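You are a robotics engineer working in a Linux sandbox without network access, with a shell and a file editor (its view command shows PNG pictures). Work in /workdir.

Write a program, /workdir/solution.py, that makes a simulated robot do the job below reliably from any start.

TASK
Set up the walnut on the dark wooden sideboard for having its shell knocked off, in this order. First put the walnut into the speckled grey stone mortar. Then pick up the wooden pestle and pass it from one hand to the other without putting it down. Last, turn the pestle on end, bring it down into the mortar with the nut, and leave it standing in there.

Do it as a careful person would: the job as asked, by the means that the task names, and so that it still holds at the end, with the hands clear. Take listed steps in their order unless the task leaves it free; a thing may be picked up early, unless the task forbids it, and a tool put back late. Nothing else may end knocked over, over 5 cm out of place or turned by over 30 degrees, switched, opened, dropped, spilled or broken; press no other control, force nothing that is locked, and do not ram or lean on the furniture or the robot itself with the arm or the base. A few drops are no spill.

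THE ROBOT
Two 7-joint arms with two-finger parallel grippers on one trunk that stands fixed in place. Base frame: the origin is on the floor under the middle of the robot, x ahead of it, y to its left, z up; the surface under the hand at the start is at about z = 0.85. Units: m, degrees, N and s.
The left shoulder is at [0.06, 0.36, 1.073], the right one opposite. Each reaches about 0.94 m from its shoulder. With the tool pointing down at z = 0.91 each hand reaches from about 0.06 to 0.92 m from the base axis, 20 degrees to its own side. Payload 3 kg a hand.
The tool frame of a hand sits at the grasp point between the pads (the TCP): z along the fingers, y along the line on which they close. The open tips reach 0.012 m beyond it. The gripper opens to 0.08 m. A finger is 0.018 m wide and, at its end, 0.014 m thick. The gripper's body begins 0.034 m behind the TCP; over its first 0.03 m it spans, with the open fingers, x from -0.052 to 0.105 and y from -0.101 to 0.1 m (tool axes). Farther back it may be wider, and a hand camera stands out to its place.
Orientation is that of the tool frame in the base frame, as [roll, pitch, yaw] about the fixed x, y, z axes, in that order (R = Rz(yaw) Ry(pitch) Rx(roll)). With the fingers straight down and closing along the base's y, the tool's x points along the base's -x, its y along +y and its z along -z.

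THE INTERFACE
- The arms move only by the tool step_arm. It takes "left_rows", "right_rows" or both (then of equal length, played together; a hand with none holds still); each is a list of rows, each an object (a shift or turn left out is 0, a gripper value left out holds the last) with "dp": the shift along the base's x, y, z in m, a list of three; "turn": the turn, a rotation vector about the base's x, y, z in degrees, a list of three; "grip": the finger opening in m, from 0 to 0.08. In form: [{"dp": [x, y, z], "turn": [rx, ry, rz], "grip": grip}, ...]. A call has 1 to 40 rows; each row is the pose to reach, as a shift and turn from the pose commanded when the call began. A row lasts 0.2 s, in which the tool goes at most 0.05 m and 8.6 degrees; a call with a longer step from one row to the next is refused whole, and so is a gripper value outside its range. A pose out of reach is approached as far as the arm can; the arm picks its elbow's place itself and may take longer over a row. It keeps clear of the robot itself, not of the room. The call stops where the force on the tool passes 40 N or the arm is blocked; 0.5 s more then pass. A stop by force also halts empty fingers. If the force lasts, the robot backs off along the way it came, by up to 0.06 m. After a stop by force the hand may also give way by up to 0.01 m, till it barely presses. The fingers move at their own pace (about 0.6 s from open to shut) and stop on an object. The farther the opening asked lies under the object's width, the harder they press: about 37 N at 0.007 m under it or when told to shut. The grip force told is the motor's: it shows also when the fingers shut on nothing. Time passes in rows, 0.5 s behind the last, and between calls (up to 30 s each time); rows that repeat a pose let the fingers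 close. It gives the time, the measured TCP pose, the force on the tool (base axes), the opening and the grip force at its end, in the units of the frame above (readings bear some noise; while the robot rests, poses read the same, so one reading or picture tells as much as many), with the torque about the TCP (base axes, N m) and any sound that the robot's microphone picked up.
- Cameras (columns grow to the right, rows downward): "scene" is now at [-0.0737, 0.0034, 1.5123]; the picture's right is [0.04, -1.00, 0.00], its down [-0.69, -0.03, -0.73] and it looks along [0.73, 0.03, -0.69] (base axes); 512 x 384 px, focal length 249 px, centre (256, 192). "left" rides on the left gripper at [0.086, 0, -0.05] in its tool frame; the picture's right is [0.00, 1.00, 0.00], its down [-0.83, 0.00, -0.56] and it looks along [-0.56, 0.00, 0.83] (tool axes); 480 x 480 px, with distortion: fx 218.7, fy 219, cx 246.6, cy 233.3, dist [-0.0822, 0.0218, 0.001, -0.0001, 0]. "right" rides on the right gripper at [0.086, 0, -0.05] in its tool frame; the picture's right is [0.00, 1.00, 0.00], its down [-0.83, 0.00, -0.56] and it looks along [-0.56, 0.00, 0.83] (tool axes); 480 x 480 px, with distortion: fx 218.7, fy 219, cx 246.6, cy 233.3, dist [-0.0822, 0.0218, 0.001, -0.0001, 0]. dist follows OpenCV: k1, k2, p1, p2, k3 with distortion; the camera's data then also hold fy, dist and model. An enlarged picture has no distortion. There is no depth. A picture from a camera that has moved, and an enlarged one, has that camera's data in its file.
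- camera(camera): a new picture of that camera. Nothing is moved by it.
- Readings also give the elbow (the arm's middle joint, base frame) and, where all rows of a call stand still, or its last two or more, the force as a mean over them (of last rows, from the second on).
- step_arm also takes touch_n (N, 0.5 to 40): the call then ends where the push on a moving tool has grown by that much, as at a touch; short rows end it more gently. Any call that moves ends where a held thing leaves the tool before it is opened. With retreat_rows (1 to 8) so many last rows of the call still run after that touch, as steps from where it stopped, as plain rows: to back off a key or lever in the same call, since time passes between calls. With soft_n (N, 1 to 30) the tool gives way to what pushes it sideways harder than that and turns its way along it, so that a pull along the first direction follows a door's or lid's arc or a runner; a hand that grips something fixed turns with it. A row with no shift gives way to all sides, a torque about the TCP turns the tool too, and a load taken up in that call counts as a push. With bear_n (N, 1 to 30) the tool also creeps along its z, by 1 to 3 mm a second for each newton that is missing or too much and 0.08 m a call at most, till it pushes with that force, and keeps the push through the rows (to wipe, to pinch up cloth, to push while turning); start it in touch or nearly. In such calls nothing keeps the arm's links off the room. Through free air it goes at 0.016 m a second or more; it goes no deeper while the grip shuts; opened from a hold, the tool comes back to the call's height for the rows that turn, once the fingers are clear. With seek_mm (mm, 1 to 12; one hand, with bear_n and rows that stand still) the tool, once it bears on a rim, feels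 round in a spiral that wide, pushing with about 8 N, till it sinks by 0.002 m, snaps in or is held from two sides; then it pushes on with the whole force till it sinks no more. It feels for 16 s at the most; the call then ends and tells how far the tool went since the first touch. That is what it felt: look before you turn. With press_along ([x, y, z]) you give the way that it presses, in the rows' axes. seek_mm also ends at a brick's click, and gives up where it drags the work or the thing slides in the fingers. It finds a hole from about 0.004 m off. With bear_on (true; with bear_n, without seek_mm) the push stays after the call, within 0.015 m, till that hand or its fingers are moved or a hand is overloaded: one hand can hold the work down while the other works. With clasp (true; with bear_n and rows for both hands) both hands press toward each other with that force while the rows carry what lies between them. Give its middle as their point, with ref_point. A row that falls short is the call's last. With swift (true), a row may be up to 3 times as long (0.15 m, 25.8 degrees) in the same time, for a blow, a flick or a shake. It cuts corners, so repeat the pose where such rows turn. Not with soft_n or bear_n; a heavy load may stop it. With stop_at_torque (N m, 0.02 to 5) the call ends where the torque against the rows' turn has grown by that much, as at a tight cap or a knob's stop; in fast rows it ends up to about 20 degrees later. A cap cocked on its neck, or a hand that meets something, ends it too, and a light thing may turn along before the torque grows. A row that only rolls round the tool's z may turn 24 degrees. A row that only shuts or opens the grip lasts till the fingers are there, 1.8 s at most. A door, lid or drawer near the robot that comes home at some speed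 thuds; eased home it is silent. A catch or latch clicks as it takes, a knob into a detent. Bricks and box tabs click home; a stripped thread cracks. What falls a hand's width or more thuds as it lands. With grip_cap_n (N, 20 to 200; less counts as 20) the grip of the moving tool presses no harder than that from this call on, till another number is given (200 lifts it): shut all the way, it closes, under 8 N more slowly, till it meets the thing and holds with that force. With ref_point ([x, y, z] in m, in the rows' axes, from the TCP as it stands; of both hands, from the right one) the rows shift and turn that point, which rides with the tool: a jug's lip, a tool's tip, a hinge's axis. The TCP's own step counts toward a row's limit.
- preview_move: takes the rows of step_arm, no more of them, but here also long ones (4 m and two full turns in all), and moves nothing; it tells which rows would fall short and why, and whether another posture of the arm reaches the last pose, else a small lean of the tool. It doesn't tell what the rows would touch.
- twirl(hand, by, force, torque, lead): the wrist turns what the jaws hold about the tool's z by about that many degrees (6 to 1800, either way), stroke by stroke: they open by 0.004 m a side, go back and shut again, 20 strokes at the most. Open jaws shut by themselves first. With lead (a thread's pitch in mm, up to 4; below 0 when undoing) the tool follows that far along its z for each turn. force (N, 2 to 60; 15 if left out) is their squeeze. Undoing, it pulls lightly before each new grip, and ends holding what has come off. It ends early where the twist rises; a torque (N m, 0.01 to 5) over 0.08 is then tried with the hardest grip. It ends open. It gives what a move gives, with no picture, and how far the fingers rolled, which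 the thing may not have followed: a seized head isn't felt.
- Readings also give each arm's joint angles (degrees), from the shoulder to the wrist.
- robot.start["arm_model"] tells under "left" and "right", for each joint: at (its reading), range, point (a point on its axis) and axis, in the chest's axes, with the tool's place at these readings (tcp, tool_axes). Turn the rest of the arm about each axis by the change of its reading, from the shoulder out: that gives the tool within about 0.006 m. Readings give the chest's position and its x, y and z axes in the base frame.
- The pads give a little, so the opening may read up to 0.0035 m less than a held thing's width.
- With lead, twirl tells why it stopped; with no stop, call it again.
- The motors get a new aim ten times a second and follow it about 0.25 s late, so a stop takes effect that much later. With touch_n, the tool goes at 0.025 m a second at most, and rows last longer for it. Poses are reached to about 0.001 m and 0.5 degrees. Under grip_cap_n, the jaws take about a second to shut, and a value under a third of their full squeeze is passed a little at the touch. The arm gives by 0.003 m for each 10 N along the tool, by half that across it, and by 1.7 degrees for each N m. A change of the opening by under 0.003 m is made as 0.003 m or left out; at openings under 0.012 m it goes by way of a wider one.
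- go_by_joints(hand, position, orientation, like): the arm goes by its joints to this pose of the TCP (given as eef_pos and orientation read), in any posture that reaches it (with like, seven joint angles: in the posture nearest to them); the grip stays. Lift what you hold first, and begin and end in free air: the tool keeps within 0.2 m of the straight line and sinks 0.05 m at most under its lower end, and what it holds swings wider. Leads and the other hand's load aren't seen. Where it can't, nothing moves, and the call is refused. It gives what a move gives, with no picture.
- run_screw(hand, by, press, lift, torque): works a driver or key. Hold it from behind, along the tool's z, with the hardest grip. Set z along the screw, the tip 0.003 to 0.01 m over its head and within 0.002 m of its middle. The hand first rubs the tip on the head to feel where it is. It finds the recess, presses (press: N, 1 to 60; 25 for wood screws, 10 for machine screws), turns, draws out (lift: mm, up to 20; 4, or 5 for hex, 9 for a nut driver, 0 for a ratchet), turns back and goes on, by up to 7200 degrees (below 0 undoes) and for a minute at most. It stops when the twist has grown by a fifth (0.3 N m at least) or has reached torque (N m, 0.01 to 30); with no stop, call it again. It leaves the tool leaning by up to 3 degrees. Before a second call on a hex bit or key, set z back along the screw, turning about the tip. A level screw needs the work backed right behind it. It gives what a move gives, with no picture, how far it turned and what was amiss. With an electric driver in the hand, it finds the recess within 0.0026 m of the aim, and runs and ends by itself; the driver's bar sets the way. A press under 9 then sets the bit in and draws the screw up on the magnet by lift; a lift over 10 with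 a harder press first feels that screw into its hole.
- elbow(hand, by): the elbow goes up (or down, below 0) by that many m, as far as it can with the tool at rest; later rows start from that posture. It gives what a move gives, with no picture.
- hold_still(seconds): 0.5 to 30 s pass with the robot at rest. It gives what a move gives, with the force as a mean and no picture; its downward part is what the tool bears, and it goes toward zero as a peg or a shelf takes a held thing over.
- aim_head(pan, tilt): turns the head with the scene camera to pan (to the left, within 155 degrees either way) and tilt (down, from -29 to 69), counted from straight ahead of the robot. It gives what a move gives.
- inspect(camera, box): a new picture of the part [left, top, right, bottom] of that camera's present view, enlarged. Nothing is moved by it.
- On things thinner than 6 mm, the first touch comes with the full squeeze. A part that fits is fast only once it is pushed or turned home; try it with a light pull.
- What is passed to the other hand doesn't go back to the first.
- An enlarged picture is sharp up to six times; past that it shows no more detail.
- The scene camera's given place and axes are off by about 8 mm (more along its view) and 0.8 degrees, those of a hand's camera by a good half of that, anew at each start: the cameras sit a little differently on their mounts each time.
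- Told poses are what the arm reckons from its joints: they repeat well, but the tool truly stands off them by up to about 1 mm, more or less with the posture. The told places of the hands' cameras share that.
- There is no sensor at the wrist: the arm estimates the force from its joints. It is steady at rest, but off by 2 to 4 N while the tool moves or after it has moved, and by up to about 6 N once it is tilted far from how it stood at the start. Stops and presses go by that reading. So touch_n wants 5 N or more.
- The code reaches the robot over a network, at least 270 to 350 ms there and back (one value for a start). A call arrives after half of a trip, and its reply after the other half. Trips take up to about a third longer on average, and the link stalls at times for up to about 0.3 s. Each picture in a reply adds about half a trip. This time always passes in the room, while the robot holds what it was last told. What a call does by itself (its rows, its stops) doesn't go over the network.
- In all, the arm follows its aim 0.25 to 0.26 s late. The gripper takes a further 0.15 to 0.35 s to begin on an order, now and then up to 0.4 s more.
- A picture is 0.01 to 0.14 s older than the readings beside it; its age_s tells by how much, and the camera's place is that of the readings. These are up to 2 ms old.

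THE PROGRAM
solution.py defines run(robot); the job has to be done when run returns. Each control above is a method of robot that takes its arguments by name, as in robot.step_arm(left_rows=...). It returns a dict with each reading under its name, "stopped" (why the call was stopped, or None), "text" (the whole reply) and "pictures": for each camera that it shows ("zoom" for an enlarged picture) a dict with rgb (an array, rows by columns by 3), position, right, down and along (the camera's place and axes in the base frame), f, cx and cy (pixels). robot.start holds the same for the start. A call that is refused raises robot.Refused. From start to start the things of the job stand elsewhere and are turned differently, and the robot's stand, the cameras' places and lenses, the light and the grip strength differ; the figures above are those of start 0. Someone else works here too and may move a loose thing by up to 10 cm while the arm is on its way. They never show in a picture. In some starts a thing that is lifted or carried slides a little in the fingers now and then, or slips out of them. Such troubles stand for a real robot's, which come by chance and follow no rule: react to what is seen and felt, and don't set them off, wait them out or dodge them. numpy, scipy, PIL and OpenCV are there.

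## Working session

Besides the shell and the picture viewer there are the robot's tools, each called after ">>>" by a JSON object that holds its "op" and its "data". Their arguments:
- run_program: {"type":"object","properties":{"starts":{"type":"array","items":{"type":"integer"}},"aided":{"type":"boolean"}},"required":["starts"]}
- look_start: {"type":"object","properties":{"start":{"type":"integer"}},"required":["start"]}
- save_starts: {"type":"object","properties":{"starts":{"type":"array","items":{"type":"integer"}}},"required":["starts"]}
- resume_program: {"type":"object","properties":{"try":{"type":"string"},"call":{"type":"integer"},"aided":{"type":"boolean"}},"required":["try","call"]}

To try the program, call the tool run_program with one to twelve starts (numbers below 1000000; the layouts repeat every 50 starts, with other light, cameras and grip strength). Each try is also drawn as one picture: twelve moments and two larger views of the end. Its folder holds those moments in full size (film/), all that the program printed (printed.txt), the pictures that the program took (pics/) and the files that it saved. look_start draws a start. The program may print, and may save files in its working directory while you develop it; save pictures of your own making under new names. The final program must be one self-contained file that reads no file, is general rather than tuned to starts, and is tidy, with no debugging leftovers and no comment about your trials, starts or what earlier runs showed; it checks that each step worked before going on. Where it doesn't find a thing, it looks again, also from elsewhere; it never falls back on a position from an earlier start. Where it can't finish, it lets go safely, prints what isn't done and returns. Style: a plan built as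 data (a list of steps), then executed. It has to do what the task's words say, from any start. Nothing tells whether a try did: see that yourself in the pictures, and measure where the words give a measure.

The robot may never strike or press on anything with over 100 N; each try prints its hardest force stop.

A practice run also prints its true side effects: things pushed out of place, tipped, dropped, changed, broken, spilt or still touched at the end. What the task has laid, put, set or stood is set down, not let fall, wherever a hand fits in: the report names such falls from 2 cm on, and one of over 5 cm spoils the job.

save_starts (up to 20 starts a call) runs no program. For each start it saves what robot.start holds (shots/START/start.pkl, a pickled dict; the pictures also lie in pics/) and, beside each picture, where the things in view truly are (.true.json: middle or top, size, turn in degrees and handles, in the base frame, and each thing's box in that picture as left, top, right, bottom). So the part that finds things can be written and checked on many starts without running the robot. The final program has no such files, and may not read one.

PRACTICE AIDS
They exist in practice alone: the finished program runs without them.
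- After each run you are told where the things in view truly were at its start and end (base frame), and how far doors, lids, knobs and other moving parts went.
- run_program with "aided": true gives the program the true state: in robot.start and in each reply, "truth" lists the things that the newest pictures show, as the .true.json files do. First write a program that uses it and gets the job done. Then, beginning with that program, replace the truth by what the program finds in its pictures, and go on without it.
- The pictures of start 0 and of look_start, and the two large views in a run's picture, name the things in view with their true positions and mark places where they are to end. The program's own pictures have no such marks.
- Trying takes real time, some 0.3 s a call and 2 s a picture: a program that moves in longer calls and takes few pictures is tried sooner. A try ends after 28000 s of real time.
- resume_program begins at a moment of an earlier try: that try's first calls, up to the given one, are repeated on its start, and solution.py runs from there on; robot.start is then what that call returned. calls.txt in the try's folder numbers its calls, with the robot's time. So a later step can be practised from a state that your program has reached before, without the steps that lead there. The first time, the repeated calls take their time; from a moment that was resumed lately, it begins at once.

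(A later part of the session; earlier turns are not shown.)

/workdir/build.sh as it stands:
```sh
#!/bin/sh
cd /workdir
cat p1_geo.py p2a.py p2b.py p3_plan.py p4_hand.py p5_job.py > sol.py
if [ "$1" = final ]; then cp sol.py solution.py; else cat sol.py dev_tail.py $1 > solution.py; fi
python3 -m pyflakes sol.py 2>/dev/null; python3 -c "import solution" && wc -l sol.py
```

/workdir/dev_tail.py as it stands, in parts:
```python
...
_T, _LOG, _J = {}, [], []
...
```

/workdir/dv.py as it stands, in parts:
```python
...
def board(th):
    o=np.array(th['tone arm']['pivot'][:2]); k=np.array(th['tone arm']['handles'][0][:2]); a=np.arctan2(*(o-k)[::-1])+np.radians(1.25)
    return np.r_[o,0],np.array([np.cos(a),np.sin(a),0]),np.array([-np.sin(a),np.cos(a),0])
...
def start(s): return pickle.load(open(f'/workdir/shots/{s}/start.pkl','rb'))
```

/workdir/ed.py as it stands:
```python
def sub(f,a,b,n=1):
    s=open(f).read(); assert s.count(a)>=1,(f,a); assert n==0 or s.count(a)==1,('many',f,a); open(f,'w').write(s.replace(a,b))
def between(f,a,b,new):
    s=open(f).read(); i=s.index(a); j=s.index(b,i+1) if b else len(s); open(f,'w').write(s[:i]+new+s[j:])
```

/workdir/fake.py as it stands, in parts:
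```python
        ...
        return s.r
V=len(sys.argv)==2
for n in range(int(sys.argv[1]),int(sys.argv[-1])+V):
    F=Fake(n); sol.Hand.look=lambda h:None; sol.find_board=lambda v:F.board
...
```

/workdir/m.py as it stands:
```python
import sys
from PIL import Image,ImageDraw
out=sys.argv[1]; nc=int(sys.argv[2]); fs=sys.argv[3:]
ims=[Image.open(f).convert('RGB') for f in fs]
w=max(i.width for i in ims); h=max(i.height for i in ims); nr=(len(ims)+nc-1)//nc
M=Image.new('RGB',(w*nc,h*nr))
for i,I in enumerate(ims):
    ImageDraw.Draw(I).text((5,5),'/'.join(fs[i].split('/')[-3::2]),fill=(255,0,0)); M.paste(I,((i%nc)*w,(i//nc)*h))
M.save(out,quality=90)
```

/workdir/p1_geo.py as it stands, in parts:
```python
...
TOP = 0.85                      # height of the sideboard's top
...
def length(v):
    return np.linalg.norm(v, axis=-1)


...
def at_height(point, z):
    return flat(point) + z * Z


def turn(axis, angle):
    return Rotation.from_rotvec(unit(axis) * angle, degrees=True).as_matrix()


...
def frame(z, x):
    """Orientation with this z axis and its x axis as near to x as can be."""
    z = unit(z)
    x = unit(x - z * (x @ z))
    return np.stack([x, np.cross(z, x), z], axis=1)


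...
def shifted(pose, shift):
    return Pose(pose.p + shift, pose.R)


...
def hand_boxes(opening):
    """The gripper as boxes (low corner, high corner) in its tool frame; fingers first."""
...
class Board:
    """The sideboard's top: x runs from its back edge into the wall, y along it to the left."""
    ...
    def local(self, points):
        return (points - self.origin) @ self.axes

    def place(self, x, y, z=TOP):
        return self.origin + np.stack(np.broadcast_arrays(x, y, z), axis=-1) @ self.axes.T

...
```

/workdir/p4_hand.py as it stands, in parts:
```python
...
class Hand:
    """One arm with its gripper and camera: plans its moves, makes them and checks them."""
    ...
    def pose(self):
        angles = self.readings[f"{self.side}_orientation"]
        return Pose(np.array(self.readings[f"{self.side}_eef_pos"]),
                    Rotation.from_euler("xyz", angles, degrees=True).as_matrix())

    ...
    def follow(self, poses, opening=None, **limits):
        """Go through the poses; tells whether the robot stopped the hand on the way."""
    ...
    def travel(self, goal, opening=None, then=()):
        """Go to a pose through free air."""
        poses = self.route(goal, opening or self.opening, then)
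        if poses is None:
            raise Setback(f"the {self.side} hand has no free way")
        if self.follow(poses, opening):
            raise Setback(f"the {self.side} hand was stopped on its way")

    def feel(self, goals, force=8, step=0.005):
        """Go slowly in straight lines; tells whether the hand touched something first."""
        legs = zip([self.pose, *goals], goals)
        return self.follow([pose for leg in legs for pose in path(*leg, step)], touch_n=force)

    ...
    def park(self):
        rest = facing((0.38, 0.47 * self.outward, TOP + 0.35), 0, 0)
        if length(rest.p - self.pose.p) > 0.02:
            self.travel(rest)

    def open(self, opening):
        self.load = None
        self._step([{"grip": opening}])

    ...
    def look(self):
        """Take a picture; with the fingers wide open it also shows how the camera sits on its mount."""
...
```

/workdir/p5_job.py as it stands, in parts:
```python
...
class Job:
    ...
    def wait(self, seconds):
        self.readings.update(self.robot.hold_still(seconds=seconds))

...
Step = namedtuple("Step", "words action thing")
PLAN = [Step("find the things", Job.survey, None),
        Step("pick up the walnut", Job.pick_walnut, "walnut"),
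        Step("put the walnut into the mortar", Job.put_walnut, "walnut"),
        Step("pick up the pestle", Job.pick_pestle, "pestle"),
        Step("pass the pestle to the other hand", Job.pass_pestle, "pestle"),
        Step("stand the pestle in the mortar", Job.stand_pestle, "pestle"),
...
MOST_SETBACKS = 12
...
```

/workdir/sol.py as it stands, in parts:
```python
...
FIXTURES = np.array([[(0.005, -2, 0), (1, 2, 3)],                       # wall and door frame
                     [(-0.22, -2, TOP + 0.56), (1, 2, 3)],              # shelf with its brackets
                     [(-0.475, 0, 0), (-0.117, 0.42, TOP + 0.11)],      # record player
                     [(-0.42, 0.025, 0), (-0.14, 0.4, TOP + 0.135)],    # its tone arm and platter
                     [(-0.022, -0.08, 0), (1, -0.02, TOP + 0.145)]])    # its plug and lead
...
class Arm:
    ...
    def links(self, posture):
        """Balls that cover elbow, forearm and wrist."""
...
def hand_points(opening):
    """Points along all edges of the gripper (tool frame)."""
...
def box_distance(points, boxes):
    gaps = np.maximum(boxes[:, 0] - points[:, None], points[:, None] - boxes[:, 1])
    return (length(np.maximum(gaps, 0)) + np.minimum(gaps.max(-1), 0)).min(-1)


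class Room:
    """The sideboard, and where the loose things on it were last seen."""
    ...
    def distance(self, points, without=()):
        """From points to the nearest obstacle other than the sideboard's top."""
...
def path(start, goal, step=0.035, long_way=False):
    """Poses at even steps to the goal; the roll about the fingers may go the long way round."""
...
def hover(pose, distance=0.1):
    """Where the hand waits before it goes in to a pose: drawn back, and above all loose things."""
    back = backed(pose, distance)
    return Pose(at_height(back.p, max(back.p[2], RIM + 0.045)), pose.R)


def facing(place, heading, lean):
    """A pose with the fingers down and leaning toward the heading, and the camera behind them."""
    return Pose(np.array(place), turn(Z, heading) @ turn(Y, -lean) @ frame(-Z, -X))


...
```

```bash
cd /workdir && head -72 runs/008_start0/printed.txt | cut -c1-250; python3 m.py v/a.jpg 4 $(ls runs/008_start0/pics/*.png | grep -v 000_ | tail -n +3); python3 -c "
from PIL import Image; I=Image.open('/workdir/v/a.jpg'); I.resize((I.width*3//4,I.height*3//4)).save('/workdir/v/a.jpg')"
```

```text
== find the things (cpu 0s)
  1 t2 R n4 [ 440 -160 1200] o80.0 F[ 1.   1.2 -1.4] q[ 20 -29   7 130   3  71   5]   
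  2 look right mount [ 5.4 -2.  -3.   0.1] q0.90
  3 t5 L n3 [ 440  221 1200] o80.0 F[-0.4 -0.3  1.2] q[ 12 -33   7 134   2  72  10]   
  4 look left mount [-5.5 -2.5 -2.  -0.2] q1.00
     found mortar:[1.1 4.3 0. ](0.91) tin:[0.9 1.7 0. ](0.88) walnut:[0.5 1.3 0.5](0.89) pestle:[ 0.5  3.7 -0. ] yaw 52.6/52.0 tilt 2.6/2(0.87) block:[2.3 2.2 0. ](0.73) 0.5s
     found mortar:[-0.4  6.2  0. ](0.90) tin:[1.8 1.9 0. ](0.81) pestle:[-0.1  1.3 -0. ] yaw 53.3/52.0 tilt 2.6/2(0.95) block:[3.4 5.8 0. ](0.79) walnut:[-1.   7.6  0.5](0.76) 0.7s
== pick up the walnut (cpu 3s)
  5 t11 L n8 [ 379  470 1200] o80.0 F[0.6 1.4 0.4] q[  0 -42 -14 136  -9  84 -10]   
  6 t14 R n11 [ 740 -212  985] o60.2 F[-2.1 -0.5 -0.5] q[ 12  30   0  88   0  61 -48]   
  7 look right
     found mortar:[-2.3  3.9  0. ](0.64) walnut:[-0.1  0.6  0.5](0.90) 0.4s
  8 t20 R n15 [ 740 -218  915] o60.2 F[-0.5 -0.4  0.2] q[ 12  35   0  92   0  53 -48]   
  9 look right
     found walnut:[-0.8  0.1  0.5](0.88) 0.4s
  10 t24 R n10 [ 741 -219  869] o60.2 F[-0.4 -0.6  0.4] q[ 11  39   0  92   0  49 -48]   
  11 t26 R n1 [ 740 -219  869] o33.6 F[-1.  -0.3 -0.2] q[ 11  39   0  92   0  49 -48]   
  12 t28 R n9 [ 740 -219  986] o33.6 F[-0.5 -1.2 -0.9] q[ 11  30   1  88   0  62 -48]  walnut@[0.741, -0.218, 0.982]/8/0 
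== put the walnut into the mortar (cpu 5s)
  13 t31 R n10 [716 -31 990] o33.6 F[-0.6  0.3 -2. ] q[ 24  38   4  75  -3  66 -47]  walnut@[0.716, -0.03, 0.986]/23/1 
  14 look right
     found pestle:[-2.6 10.6 -0. ] yaw -125.2/52.0 tilt 2.6/2(0.70) 0.5s
  15 t34 R n5 [718 -36 966] o33.6 F[-2.8 -0.1  0.3] q[ 23  40   4  76  -3  65 -47]  walnut@[0.718, -0.035, 0.962]/23/0 
  16 look right
     found pestle:[-2.7  7.7 -0. ] yaw 54.8/52.0 tilt 2.6/2(0.83) 0.5s
  17 t38 R n12 [718 -35 908] o33.6 F[-0.9 -1.5  0.5] q[ 23  43   4  78  -4  59 -47]  walnut@[0.718, -0.034, 0.905]/23/0 
  18 t40 R n1 [718 -35 909] o39.7 F[-0.9 -1.4  0.5] q[ 23  43   5  79  -3  58 -47]  walnut@[0.718, -0.034, 0.889]/23/0 
  20 t44 R n7 [715 -31 990] o39.7 F[-1.3 -0.5  0. ] q[ 23  38   5  75  -4  67 -47]   
  21 look right
     in mortar walnut:[0.9 2.1 0.5]
== pick up the pestle (cpu 7s)
  22 t50 R n17 [ 381 -470 1201] o39.7 F[-1.6 -0.4 -1.8] q[ -2 -41 -12 136  -8  84 -10]   
  23 t55 L n22 [473 244 984] o60.2 F[0.  1.3 2.7] q[  40  -15  -24  148  -12   46 -100]   
  24 look left
     found pestle:[ 0.9 -0.6 -0. ] yaw 52.8/52.0 tilt 2.6/2(0.95) 0.5s
  25 t60 L n15 [479 237 914] o60.2 F[0.  0.7 1.4] q[  42   -4  -25  150   -7   33 -105]   
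  26 look left
     found pestle:[ 0.5 -0.4 -0. ] yaw 52.9/52.0 tilt 2.6/2(0.95) 0.5s
  27 t64 L n10 [480 239 868] o60.2 F[0.4 0.5 1.2] q[  41    4  -25  150   -2   25 -108]   
  28 t66 L n1 [480 239 868] o31.4 F[0.4 0.4 1.1] q[  41    4  -25  150   -2   25 -108]   
  29 t68 L n9 [477 236 985] o30.4 F[-0.1  1.2 -0.8] q[  43  -14  -26  146  -12   46 -101]  pestle@[0.463, 0.217, 0.982]/53/3 
== pass the pestle to the other hand (cpu 9s)
  30 look left
     held pestle:[0.3 0.7 0.9] yaw 53.5/53.0 tilt 5.0/3 (array([-22.9,  -0.1,   1.2]), 92.4, -0.6) 0.0s
  31 t71 L n7 [588 101 989] o30.4 F[-0.1  1.5  0.1] q[ 46  13 -21 116   9  52 -91]  pestle@[0.58, 0.078, 0.989]/69/2 
  32 t76 R n15 [ 549  -47 1046] o49.6 F[ 1.9 -0.5  0.6] q[ 46   0 -21 131  82  44 -99]  pestle@[0.579, 0.079, 0.989]/69/2 
  33 look left
  34 look right
     held pestle:[-0.6  1.6  0.6] yaw 68.6/69.0 tilt 1.1/2 (array([-23.3,  -1.2,   0.9]), 91.7, 0.5) 0.0s
  35 t80 R n11 [ 553   -3 1021] o49.6 F[0.2 0.1 0.8] q[  48    6  -18  127   88   40 -100]   
  36 look left
  37 look right
     held pestle:[-0.4  0.   1. ] yaw 69.0/69.0 tilt 2.7/2 (array([-23.8,  -0.7,   0.6]), 90.1, 0.1) 0.1s
Setback at 'pass the pestle to the other hand': the way to the pestle's handle is not free.
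  38 t83 R n4 [ 549  -46 1046] o49.6 F[0.5 0.3 1.3] q[ 45   0 -20 131  81  43 -99]   
== pass the pestle to the other hand (cpu 9s)
  39 t87 R n15 [ 381 -470 1199] o49.6 F[-1.3 -0.5 -0.4] q[ -2 -41 -13 136  -8  84 -10]   
  40 look left
     held pestle:[1.9 1.2 7.9] yaw 70.7/69.0 tilt 7.1/2 (array([-22.1,   0.9,  -6.4]), 85.7, -1.6) 0.0s
  41 t89 L n2 [588 102 986] o30.4 F[-0.5 -0.6  0.2] q[ 48  13 -22 116   0  52 -85]  pestle@[0.579, 0.08, 0.983]/69/5 
  42 t93 R n14 [ 564  -49 1042] o49.6 F[-0.5  0.2  0.2] q[ 38   6 -18 126  79  58 -88]   
  43 look left
  44 look right
     held pestle:[-0.8  1.3 -0.2] yaw 68.2/68.0 tilt 6.0/5 (array([-23.4,  -1. ,   1.6]), 91.6, 0.4) 0.0s
  45 t98 R n12 [560  -8 999] o49.6 F[ 0.8 -0.3  1.9] q[  38   12  -15  126   95   57 -100]   
  46 look left
  47 look right
     held pestle:[-0.1  0.4  0.4] yaw 68.9/68.0 tilt 4.4/5 (array([-24. ,  -0. ,   0.7]), 90.0, -0.3) 0.1s
  48 t101 R n10 [563  36 981] o49.6 F[ 0.1 -1.2  0.6] q[ 44  18 -16 121  97  54 -97]   
  49 t103 R n1 [563  36 981] o21.8 F[ 0.  -0.9  0.8] q[ 44  18 -16 121  97  54 -97]   
  50 t104 L n1 [588 102 986] o60.5 F[-0.4  0.3  0.5] q[ 48  13 -22 116   0  52 -85]   
  51 t106 L n5 [ 597  126 1048] o60.5 F[-0.5  0.3 -0.9] q[ 46   8 -22 112  -1  60 -87]   
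```

View /workdir/v/a.jpg

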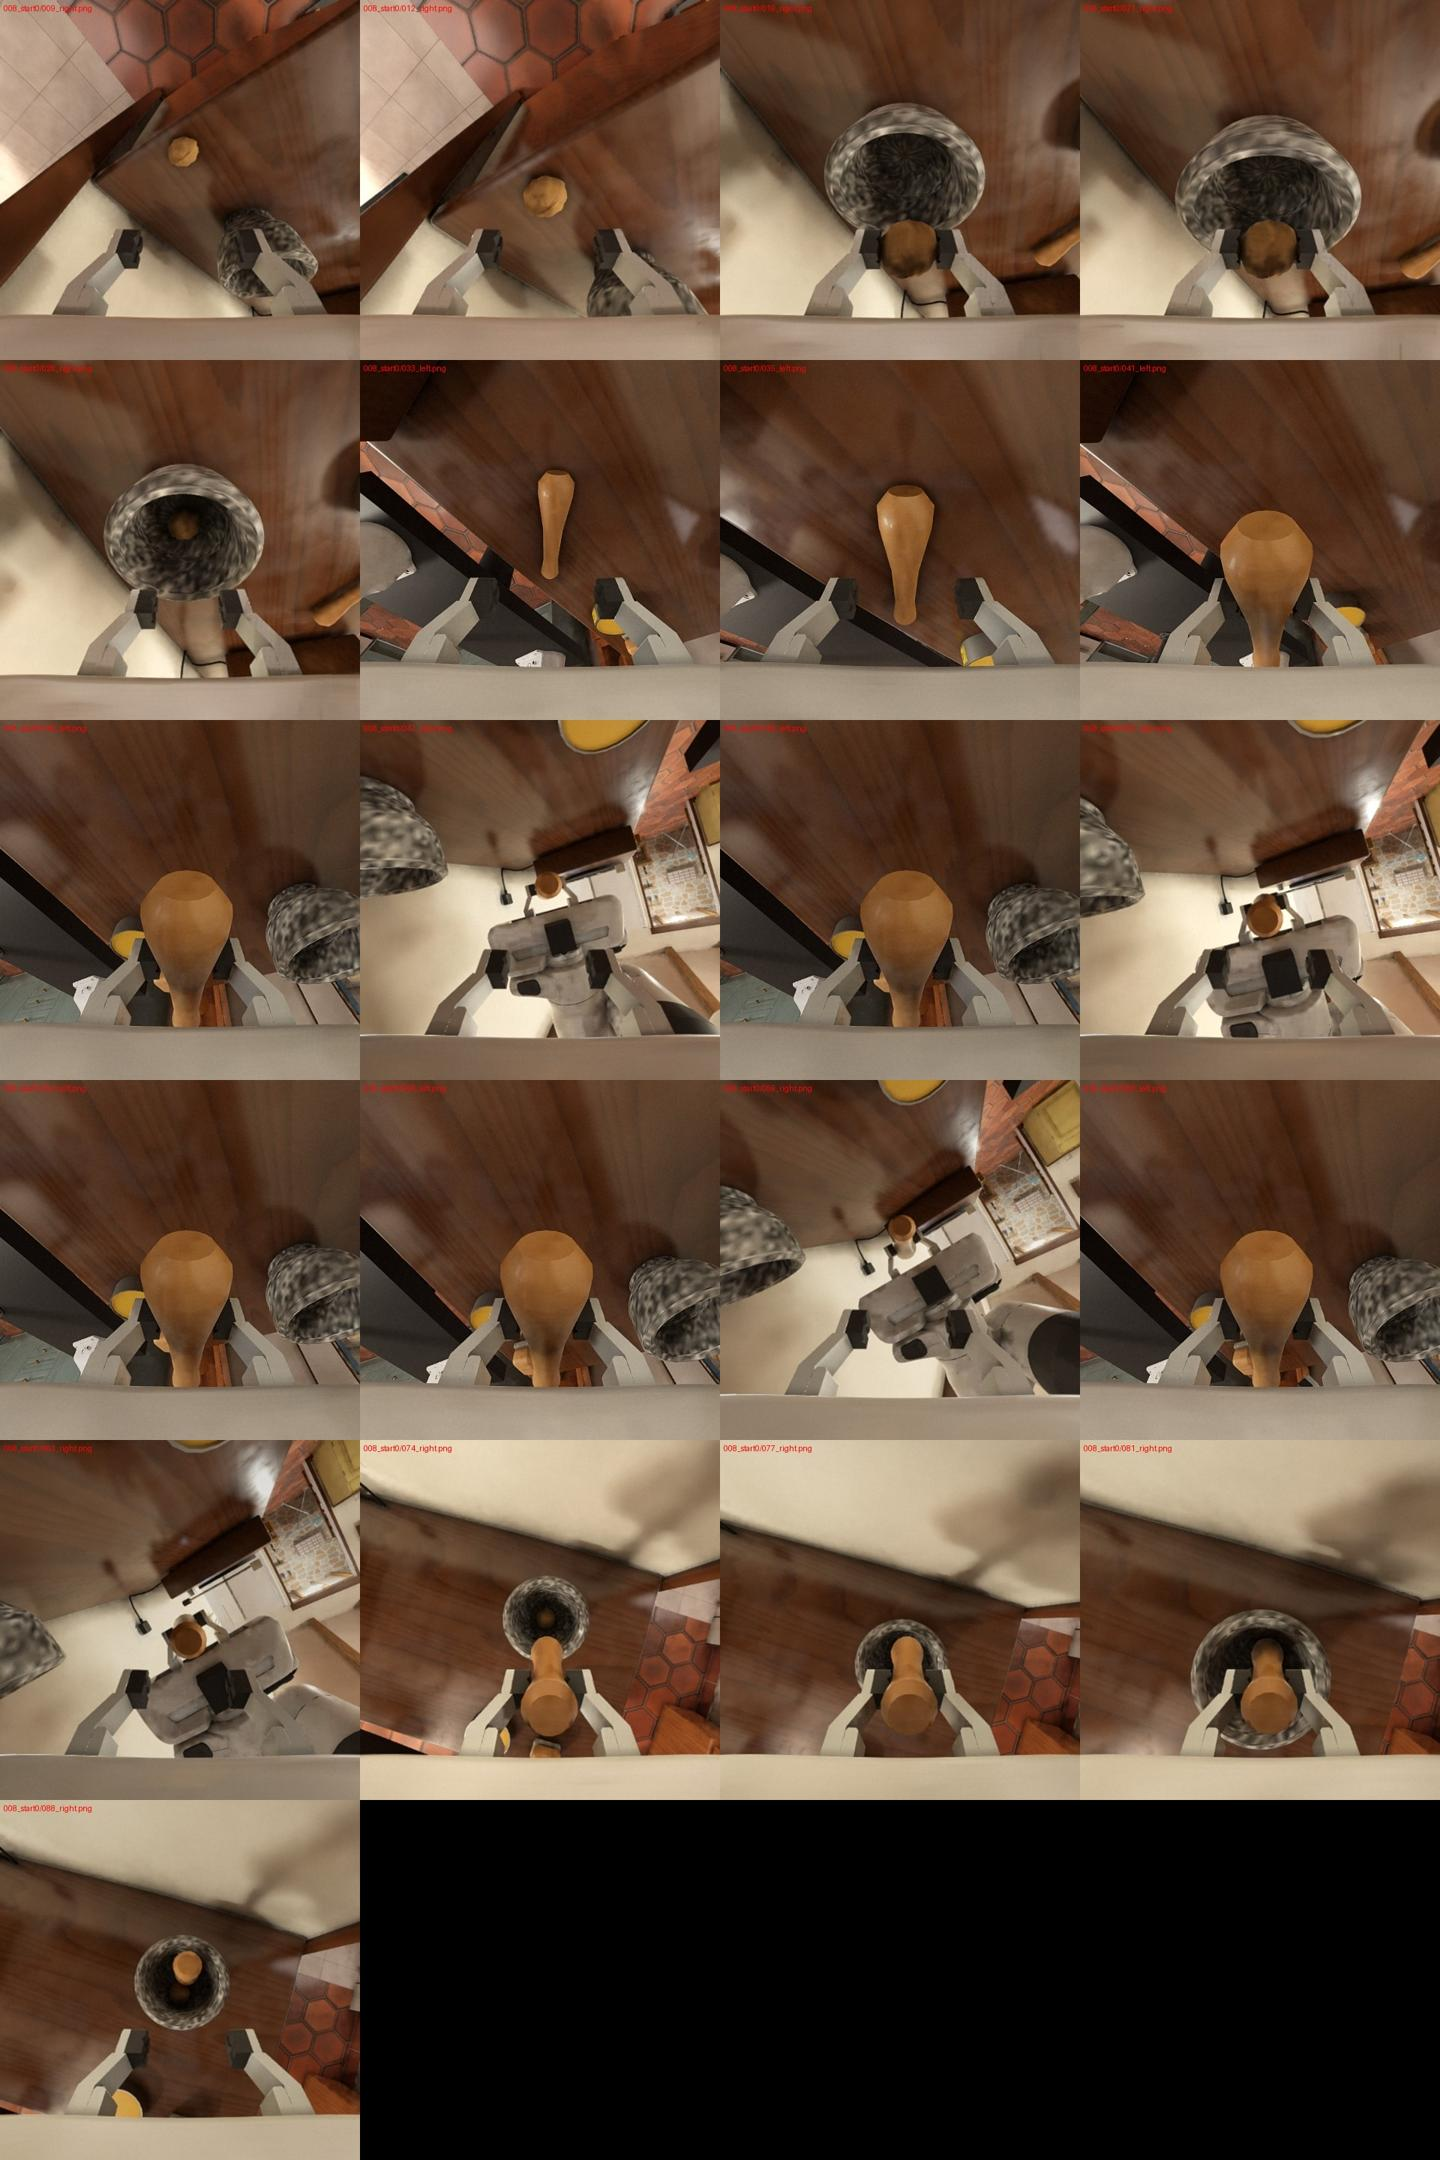

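```bash
cd /workdir && cat >> fake.py <<'E'
E
python3 - <<'E'
from ed import *
sub('fake.py','V=len(sys.argv)==2\n','''import os
def why(h,o,opening,without):
    out=[]
    for lw in(False,True):
        lim=h.arm.limits.copy(); h.arm.limits=lim*0+[-999,999]
        P=h.arm.follow(h.posture,path(h.pose,o.poses[0],.12,lw)+o.poses[1:]); h.arm.limits=lim
        if not P: out.append('far'); continue
        A=np.array([p.angles for p in P]); m=np.minimum(A-lim[:,0],lim[:,1]-A)
        if m.min()<2: out.append(f'j{m.min(0).argmin()+1}:{m.min():.0f}/{m[-len(o.poses):].min():.0f}'); continue
        c=[]
        for p in P[-len(o.poses):]:
            L=h.arm.links(p); pts=p.tool.p+hand_points(opening)@p.tool.R.T; C=np.vstack([L.centres,pts]); r=np.r_[L.radii,np.zeros(len(pts))]; d={}
            for i,b in enumerate(FIXTURES): d[f'fix{i}']=box_distance(h.room.board.local(C),b[None])-r
            for n,t in h.room.things.items():
                if n not in without: R=Room(); R.things={n:t}; d[n]=R.distance(C)-r
            d['top']=(C[:,2]-r-TOP)*np.where(r>0,1,10)
            if 'other arm' not in without:
                O=h.other.arm.links(h.other.posture); d['ohand']=box_distance((C-h.other.pose.p)@h.other.pose.R,hand_boxes(h.other.opening))-r
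                for i in range(len(O.radii)): d[f'olink{i}']=length(C-O.centres[i])-O.radii[i]-r
            k=min(d,key=lambda k:d[k].min()); i=d[k].argmin(); c.append((round(d[k].min()*1000),k,f'L{i}' if r[i] else np.round((C[i]-p.tool.p)@p.tool.R*1000).astype(int).tolist()))
        out.append(str(min(c,key=lambda c:c[0])))
    return out
if os.environ.get('WHY'):
    _c=sol.Hand.choose; sol.MOST_SETBACKS=0
    def choose(h,options,opening,without=(),**k):
        options=list(options); r=_c(h,options,opening,without,**k); fn=sys._getframe(1).f_code.co_name
        if r is None and fn in os.environ['WHY']:
            print('NONE',h.side,fn,len(options),file=sys.stderr); rows=[(o,why(h,o,opening,without)) for o in options]
            rows.sort(key=lambda r:-max([int(w[1:].split(',')[0]) for w in r[1] if w[0]=='(']+[-500+int(w.split('/')[1]) for w in r[1] if w[0]=='j']+[-999]))
            for o,w in rows[:3]: print('   z',o.poses[-1].R[:,2],'x',o.poses[-1].R[:,0],w,file=sys.stderr)
        return r
    sol.Hand.choose=choose
V=len(sys.argv)==2
''')
E
export OMP_NUM_THREADS=1; for s in 1 14 17 20 22 28; do echo "## $s"; WHY=effort python3 fake.py $s $((s+1)) 2>&1 | grep -v '^[0-9]\|!!' | tail -8; done;  for s in 21 29 25; do echo "## $s"; WHY=stand_pestle,pass_pestle python3 fake.py $s $((s+1)) 2>&1 | grep -v '^[0-9]\|!!' | tail -8; done
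```

```text
## 1
NONE left effort 144
   z [ 0.48 -0.13 -0.87] x [ 0.84 -0.22  0.5 ] ['j7:-104/-104', "(-3, 'mortar', [-52, 17, -82])"]
   z [ 0.18 -0.18 -0.97] x [-0.68  0.68 -0.26] ["(-6, 'mortar', [26, -70, -70])", 'j7:-229/-229']
   z [ 0.18 -0.18 -0.97] x [ 0.68 -0.68  0.26] ['j7:-51/-51', "(-6, 'mortar', [-11, 102, -34])"]
NONE right effort 144
   z [-0.  0. -1.] x [-0.87  0.5   0.  ] ["(3, 'fix0', [-26, 102, -70])", 'j7:-97/-97']
   z [ 0.48 -0.13 -0.87] x [ 0.84 -0.22  0.5 ] ["(-3, 'mortar', [-52, 17, -82])", 'j7:-141/-141']
   z [-0. -0. -1.] x [-0.97 -0.26  0.  ] ["(-5, 'mortar', [82, 15, -47])", 'j7:-142/-142']
## 14
NONE left effort 3
   z [-0.13  0.1  -0.99] x [ 0.8  -0.58 -0.16] ['j7:-56/-56', "(-6, 'mortar', [106, -15, -83])"]
   z [-0.3   0.21 -0.93] x [ 0.75 -0.55 -0.37] ['j7:-59/-59', "(-7, 'mortar', [106, -15, -74])"]
   z [ 0.04 -0.03 -1.  ] x [ 0.81 -0.59  0.04] ['j7:-53/-53', 'j7:-4/-4']
NONE right effort 3
   z [ 0.04 -0.03 -1.  ] x [ 0.81 -0.59  0.04] ["(-2, 'mortar', [106, -15, -47])", 'j7:-140/-140']
   z [-0.13  0.1  -0.99] x [ 0.8  -0.58 -0.16] ["(-6, 'mortar', [106, -15, -83])", 'j7:-133/-133']
   z [-0.3   0.21 -0.93] x [ 0.75 -0.55 -0.37] ["(-7, 'mortar', [106, -15, -74])", 'j7:-128/-128']
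## 17
NONE left effort 3
   z [-0.16 -0.03 -0.99] x [ 0.97  0.15 -0.16] ["(-4, 'mortar', [94, 15, -47])", 'j7:-108/-108']
   z [ 0.04  0.01 -1.  ] x [0.99 0.16 0.04] ["(-7, 'mortar', [106, 15, -47])", 'j7:-120/-120']
   z [-0.36 -0.06 -0.93] x [ 0.92  0.15 -0.37] ["(-7, 'mortar', [75, 8, -87])", 'j7:-101/-101']
NONE right effort 3
   z [-0.16 -0.03 -0.99] x [ 0.97  0.15 -0.16] ['j7:-76/-76', "(-4, 'mortar', [94, 15, -47])"]
   z [ 0.04  0.01 -1.  ] x [0.99 0.16 0.04] ['j7:-79/-79', "(-7, 'mortar', [106, 15, -47])"]
   z [-0.36 -0.06 -0.93] x [ 0.92  0.15 -0.37] ['j7:-76/-76', "(-7, 'mortar', [75, 8, -87])"]
## 20
NONE left effort 3
   z [-0.   -0.04 -1.  ] x [-0.09 -1.    0.04] ['j7:-53/-53', "(-7, 'mortar', [21, -102, -34])"]
   z [ 0.01  0.16 -0.99] x [-0.09 -0.98 -0.16] ['j7:-36/-36', 'j7:-3/-3']
   z [ 0.03  0.36 -0.93] x [-0.08 -0.93 -0.37] ['j7:-23/-23', 'j7:-17/-17']
NONE right effort 3
   z [ 0.01  0.16 -0.99] x [-0.09 -0.98 -0.16] ["(-6, 'mortar', [11, -102, -34])", 'j7:-180/-180']
   z [ 0.03  0.36 -0.93] x [-0.08 -0.93 -0.37] ["(-6, 'mortar', [11, -102, -34])", 'j7:-171/-171']
   z [-0.   -0.04 -1.  ] x [-0.09 -1.    0.04] ["(-7, 'mortar', [21, -102, -34])", 'j7:-188/-188']
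## 22
NONE left effort 3
   z [-0.   -0.04 -1.  ] x [-0.09 -1.    0.04] ['j7:2/2', 'j7:-40/-40']
   z [ 0.01  0.16 -0.99] x [-0.09 -0.98 -0.16] ['far', 'far']
   z [ 0.03  0.36 -0.93] x [-0.08 -0.93 -0.37] ['far', 'far']
NONE right effort 3
   z [ 0.03  0.36 -0.93] x [-0.08 -0.93 -0.37] ["(-50, 'fix0', [-26, -104, -70])", 'j7:-156/-156']
   z [ 0.01  0.16 -0.99] x [-0.09 -0.98 -0.16] ["(-51, 'fix0', [-26, -104, -70])", 'j7:-166/-166']
   z [-0.   -0.04 -1.  ] x [-0.09 -1.    0.04] ["(-52, 'fix0', [-26, -104, -125])", 'j7:-174/-174']
## 28
NONE left effort 3
   z [ 0.02 -0.04 -1.  ] x [ 0.36 -0.93  0.04] ['j7:-11/-11', 'j7:-33/-33']
   z [-0.06  0.15 -0.99] x [ 0.35 -0.92 -0.16] ['j7:-18/-18', 'j7:-22/-22']
   z [-0.13  0.34 -0.93] x [ 0.33 -0.87 -0.37] ['far', 'far']
NONE right effort 3
   z [ 0.02 -0.04 -1.  ] x [ 0.36 -0.93  0.04] ['far', 'far']
   z [-0.06  0.15 -0.99] x [ 0.35 -0.92 -0.16] ['far', 'far']
   z [-0.13  0.34 -0.93] x [ 0.33 -0.87 -0.37] ['far', 'far']
## 21
NONE left stand_pestle 21
   z [ 0.2  -0.54 -0.82] x [ 0.28 -0.77  0.57] ['j1:-37/-37', 'j1:-10/-10']
   z [ 0.29 -0.5  -0.82] x [ 0.41 -0.71  0.57] ['j1:-13/-13', 'j1:-41/-41']
   z [ 0.1  -0.56 -0.82] x [ 0.14 -0.81  0.57] ['j1:-35/-35', 'j7:-14/-14']
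## 29
NONE left stand_pestle 21
   z [ 0.2  -0.54 -0.82] x [ 0.28 -0.77  0.57] ['j1:-35/-35', 'j1:-14/-14']
   z [ 0.1  -0.56 -0.82] x [ 0.14 -0.81  0.57] ['j1:-33/-33', 'j7:-15/-15']
   z [ 0.29 -0.5  -0.82] x [ 0.41 -0.71  0.57] ['j1:-17/-17', 'j1:-39/-39']
## 25
NONE right pass_pestle 0
```

```bash
cd /workdir && export OMP_NUM_THREADS=1; WHY=x python3 fake.py 21 | tail -22 | cut -c1-100 | uniq; WHY=x python3 fake.py 13 | tail -16 | cut -c1-100 | uniq;  WHY=x python3 fake.py 18 | tail -6 | cut -c1-100 | uniq
cat > x1.py <<'E'

def _exp(job):
    L,R=job.hands['left'],job.hands['right']; b=job.room.board
    th={t['name']:t for t in job.robot.start['truth']}
    o=np.array(th['tone arm']['pivot'][:2]); k=np.array(th['tone arm']['handles'][0][:2]); a=np.arctan2(*(o-k)[::-1])+np.radians(1.25)
    ex=np.array([np.cos(a),np.sin(a),0]); tb=Board(np.r_[o,0]+.177*ex-.05*np.cross(Z,ex),ex); hd=np.degrees(a)
    R.park()
    p=facing(tb.place(-0.05,-0.25,1.05),hd,55); L.travel(p,0.02); L.feel([shifted(p,0.09*ex)],6,0.003)
    pts=L.pose.p+hand_points(0.02)@L.pose.R.T; print('WALL',tb.local(pts)[:,0].max()*1000,b.local(pts)[:,0].max()*1000,hand_points(.02)[tb.local(pts)[:,0].argmax()]*1000)
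    L.follow(path(L.pose,p))
    P=np.array(_T['pestle']['centre']); 
    p=facing(at_height(P+0.035*ex-0.01*Y,0.868),-5,24); L.travel(hover(p),0.05); L.look(); L.feel([p]); L.look(); L.feel([shifted(p,-0.085*ex)]); L.look(); job.wait(2); L.look()
    L.follow(path(L.pose,shifted(L.pose,.12*Z+.01*X))); L.look()
    L.park()
    for like in ([-20,-40,10,136,0,85,-10],[40,-40,-40,136,-20,85,100],[0,-40,-14,136,0,85,-10]):
        R_=L.pose.R if like[6]!=100 else turn(Z,100)@L.pose.R
        if like[0]==0: R_=frame(-Z,-X)
        r=job.robot.go_by_joints(hand='left',position=L.pose.p.tolist(),orientation=Rotation.from_matrix(R_).as_euler('xyz',degrees=True).tolist(),like=like); job.readings.update(r); print('GO',r['t'],r['left_joint angles'],r['left_eef_pos'],r['stopped'],r['text'][:200].replace('\n',' '))
PLAN[1:]=[Step('exp',_exp,None)]; MOST_SETBACKS=0
E
./build.sh x1.py
```

```text
right 5 [ 0.73 -0.07  0.97] [18. 38.  7. 78. -5. 64. 41.]
right 12 [ 0.73 -0.07  0.91] [18. 42.  7. 80. -5. 58. 41.]
right 1 [ 0.73 -0.07  0.91] [18. 42.  7. 80. -5. 58. 41.]
right 7 [ 0.73 -0.07  0.99] [18. 37.  7. 77. -5. 66. 41.]
right 24 [ 0.53 -0.01  0.99] [  5.  13.  32. 118. -11.  51. -79.]
right 8 [0.47 0.   0.98] [   3.    6.   40.  126.   -8.   48. -121.]
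right 15 [0.47 0.   0.91] [   5.   15.   37.  128.  -18.   39. -114.]
right 9 [0.47 0.   0.87] [   8.   21.   33.  128.  -24.   34. -110.]
right 1 [0.47 0.   0.87] [   8.   21.   33.  128.  -24.   34. -110.]
right 9 [0.47 0.   0.99] [   3.    6.   40.  126.   -8.   48. -121.]
right 15 [ 0.59 -0.03  0.99] [  6.  20.  29. 107. -12.  56. -70.]
left 16 [0.54 0.12 1.05] [  96.  -30.  -70.  144.   57.   14. -103.]
left 11 [0.55 0.08 1.02] [ 116.  -32.  -84.  139.   62.    8. -109.]
left 10 [0.56 0.04 0.99] [ 132.  -39.  -95.  133.   63.    0. -113.]
left 1 [0.56 0.04 0.99] [ 132.  -39.  -95.  133.   63.    0. -113.]
right 1 [ 0.59 -0.03  0.99] [  6.  20.  29. 107. -12.  56. -70.]
right 5 [ 0.6  -0.05  1.05] [  3.  15.  29. 104.  -8.  63. -75.]
right 19 [ 0.38 -0.47  1.2 ] [-28. -40.   6. 136.   4.  84. -23.]
Setback at 'stand the pestle in the mortar': the left hand can't bring the pestle over the mortar.
While letting go: there is no place to put the pestle down.
Not done: pass the pestle to the other hand; stand the pestle in the mortar; see that the pestle sta
21 77s cpu4 Rw sl165 lee39 | rel z0.909 lean0 lee44 | Rp sl90 lee46 | Lp sl-35 lee32 @[0.56 0.04 0.9
left 11 [0.49 0.16 1.02] [  86.  -40.  -66.  156.   49.   10. -102.]
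left 10 [0.5  0.12 0.99] [ 105.  -43.  -79.  151.   52.   -0. -107.]
left 1 [0.5  0.12 0.99] [ 105.  -43.  -79.  151.   52.   -0. -107.]
right 1 [0.53 0.05 0.99] [  7.  22.  38. 106. -16.  57. -58.]
right 5 [0.54 0.03 1.05] [  3.  16.  39. 105. -11.  63. -64.]
right 19 [ 0.38 -0.47  1.2 ] [-32. -41.   9. 136.   6.  84. -26.]
left 34 [0.68 0.02 1.09] [  63.   23.  -33.   97.  -25.   50. -103.]
left 6 [0.7  0.02 1.08] [  60.   27.  -33.   92.  -22.   50. -105.]
left 35 [0.7  0.03 0.99] [  59.   33.  -32.   97.  -22.   40. -101.]
left 1 [0.7  0.03 0.99] [  59.   33.  -32.   97.  -22.   40. -101.]
left 6 [0.66 0.   1.07] [ 66.  24. -33.  98. -25.  49. -99.]
left 24 [0.41 0.42 1.19] [ 37. -49. -32. 138. -27.  84.  -0.]
left 3 [0.38 0.47 1.2 ] [ 30. -51. -32. 135. -25.  91.   8.]
Done: the walnut is in the mortar, and the pestle has changed hands and stands in it.
13 105s cpu2 Rw sl180 lee59 | rel z0.909 lean0 lee29 | Rp sl90 lee60 | Lp sl-35 lee23 @[0.5  0.12 0.
left 1 [0.71 0.15 0.91] [  6.  35.  15.  94. -11.  52.  55.]
left 7 [0.71 0.15 0.99] [ 5. 29. 16. 91. -9. 61. 54.]
Setback at 'pick up the pestle': the left hand has no free way.
While letting go: the left hand has no free way.
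Not done: pick up the pestle; pass the pestle to the other hand; stand the pestle in the mortar; see
18 33s cpu2 Lw sl180 lee51 | rel z0.909 lean0 lee58 
1230 sol.py
```

>>> {"op": "run_program", "data": {"starts": [22], "aided": true}}

```text
start 22: the program ran to its end; ended at 49 s after 22 calls; force stops 0; side effects: none; picture: runs/009_start22/film.png
truly, at the start (base frame, m): walnut middle [0.639, -0.108, 0.865], turned -97.0 degrees; mortar middle [0.545, 0.07, 0.895], turned -150.0 degrees; boxwood pestle middle [0.755, -0.008, 0.866], turned -95.0 degrees; mortar top [0.545, 0.07, 0.874], turned -150.0 degrees; tone arm middle [0.535, 0.404, 0.969], turned to 0.0 degrees (shut 0.0, open 48.0); felt polishing block middle [0.528, -0.228, 0.872], turned -92.0 degrees; record player plug middle [0.817, 0.291, 0.97], turned -92.0 degrees; beeswax tin middle [0.543, -0.109, 0.865], turned -92.0 degrees; record player knob middle [0.351, 0.419, 0.896], turned to 0.0 degrees (shut 0.0, open 90.0)
truly, at the end (base frame, m): walnut middle [0.639, -0.108, 0.865], turned -97.0 degrees; mortar middle [0.545, 0.07, 0.895], turned -150.0 degrees; boxwood pestle middle [0.729, -0.005, 0.866], turned -104.0 degrees; mortar top [0.545, 0.07, 0.874], turned -150.0 degrees; tone arm middle [0.535, 0.404, 0.969], turned to 0.0 degrees (shut 0.0, open 48.0); record player knob middle [0.351, 0.419, 0.896], turned to 0.0 degrees (shut 0.0, open 90.0); record platter middle [0.538, 0.607, 0.945], turned to -0.0 degrees (shut 0.0, open 360.0); record player middle [0.536, 0.562, 0.904], turned -92.0 degrees; felt polishing block middle [0.528, -0.228, 0.872], turned -92.0 degrees
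truly, parts that move: tone arm turns from 0 (shut) to 48 (open) degrees: 0 at the start, 0 to 0 on the way, 0 at the end; record player knob turns from 0 (shut) to 90 (open) degrees: 0 at the start, 0 to 0 on the way, 0 at the end; middle sideboard drawer slides from 0 (shut) to 316 (open) mm: 0 at the start, 0 to 0 on the way, 0 at the end; right sideboard drawer slides from 0 (shut) to 316 (open) mm: 0 at the start, 0 to 0 on the way, 0 at the end; record platter turns from 0 (shut) to 360 (open) degrees: -0 at the start, -0 to -0 on the way, -0 at the end
lnut:[ 0.5 -3.6  0.5](0.92) pestle:[ 4.1 -4.9 -0. ] yaw -95.5/-95.0 tilt 2.6/2(0.89) block:[-1.3 -1.1  0. ](0.78) 0.7s
     found mortar:[1.6 3.6 0. ](0.81) tin:[3.  0.8 0. ](0.83) walnut:[2.5 2.2 0.5](0.88) pestle:[ 4.6  1.8 -0. ] yaw -94.7/-95.0 tilt 2.6/2(0.86) block:[-6.4  1.8  0. ](0.73) 0.6s
== exp (cpu 3s)
  5 t10 R n10 [ 380 -470 1200] o80.0 F[1.5 1.1 1.7] q[ -2 -41 -12 136  -8  85 -10]   
  6 t13 L n11 [ 754   94 1050] o19.6 F[ 0.1  3.2 -0.7] q[ 12  23   8 102 -90  15  97]   
  7 t17 L n31 [ 798   92 1050] o19.6 F[0.  3.6 0.3] q[ 10  30   9  93 -82  16  87] STOP stopped in row 17 (left hand): the force on the tool changed by as much as was asked; the   
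WALL 7.1251667510555485 3.128035765295978 [ -9. -24.  12.]
  8 t18 L n2 [ 756   94 1050] o19.6 F[ 2.7  3.2 -0.9] q[ 12  24   7 102 -89  15  96]   
  9 t20 L n6 [749 -16 986] o49.6 F[-1.3  1.9  1.5] q[  9  41  27  82 -40  44  48]   
  10 look left
  11 t26 L n25 [779 -18 898] o49.6 F[-1.1  3.   0.4] q[ 13  52  22  74 -43  38  49] STOP stopped in row 21 (left hand): the force on the tool changed by as much as was asked; the   
  12 look left
  13 t29 L n17 [745 -17 888] o49.6 F[ 0.9 -1.6  0.4] q[ 13  48  21  84 -44  35  53] STOP stopped in row 10 (left hand): the force on the tool changed by as much as was asked; the  pestle@[0.729, -0.005, 0.866]/-104/2 
  14 look left
  16 look left
  17 t34 L n4 [ 756  -16 1008] o49.6 F[ 2.3  1.  -3.1] q[ 11  40  26  80 -37  46  45]   
  18 look left
  19 t40 L n19 [ 380  469 1200] o49.6 F[-0.3  0.9 -0.3] q[-23 -40   3 136   2  84 -21]   
GO 40.9 [-20.2, -40.1, 1.0, 136.4, 0.7, 83.7, -19.6] [0.3797, 0.4695, 1.2004] None t: 40.9 left_eef_pos: [0.3797, 0.4695, 1.2004] left_orientation: [-179.9, 0.0, 179.9] left_ft_force: [0.4, 0.9, -0.1] left_torque: [-0.17, 0.1, 0.05] left_opening: 0.0496 left_gripper_force: 0.1 left_
GO 44.8 [25.9, -49.1, -30.2, 135.4, -22.4, 89.4, 105.1] [0.3795, 0.4695, 1.2006] None t: 44.8 left_eef_pos: [0.3795, 0.4695, 1.2006] left_orientation: [-179.8, 0.0, -80.1] left_ft_force: [1.4, 3.1, -0.7] left_torque: [-0.39, 0.13, -0.05] left_opening: 0.0496 left_gripper_force: 0.1 lef
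GO 48.6 [-2.4, -41.3, -11.9, 136.3, -7.7, 84.5, -10.8] [0.3795, 0.4694, 1.2007] None t: 48.6 left_eef_pos: [0.3795, 0.4694, 1.2007] left_orientation: [-179.9, -0.1, 179.8] left_ft_force: [-1.0, 1.5, -1.2] left_torque: [-0.27, -0.17, 0.13] left_opening: 0.0496 left_gripper_force: 0.1 l
Done: the walnut is in the mortar, and the pestle has changed hands and stands in it.
```

```bash
cd /workdir && ls runs/009_start22/pics runs/009_start22/film; cat > m.py <<'E'
import sys,os
from PIL import Image,ImageDraw
out=sys.argv[1]; nc=int(sys.argv[2]); fs=sys.argv[3:]
w=int(os.environ.get('W',1280))//nc
ims=[Image.open(f).convert('RGB') for f in fs]; ims=[I.resize((w,I.height*w//I.width),Image.LANCZOS) for I in ims]
h=max(i.height for i in ims); nr=(len(ims)+nc-1)//nc
M=Image.new('RGB',(w*nc,h*nr))
for i,I in enumerate(ims):
    ImageDraw.Draw(I).text((5,5),'/'.join(fs[i].split('/')[-3::2]),fill=(0,255,0)); M.paste(I,((i%nc)*w,(i//nc)*h))
M.save(out,quality=90)
E
python3 m.py v/a.jpg 4 $(ls runs/009_start22/pics/*.png | tail -n 5 | sed 4d) $(ls runs/009_start22/film/* | sed -n 6,9p)
```

```text
runs/009_start22/film:
00_0s.png
01_10s.png
02_10s.png
03_17s.png
04_26s.png
05_26s.png
06_32s.png
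07_32s.png
08_40s.png
09_45s.png
10_45s.png
11_49s.png

runs/009_start22/pics:
000_left.json
000_left.png
000_right.json
000_right.png
000_scene.json
000_scene.png
002_left.json
002_left.png
004_right.json
004_right.png
012_left.json
012_left.png
015_left.json
015_left.png
017_left.json
017_left.png
020_left.json
020_left.png
022_left.json
022_left.png
```

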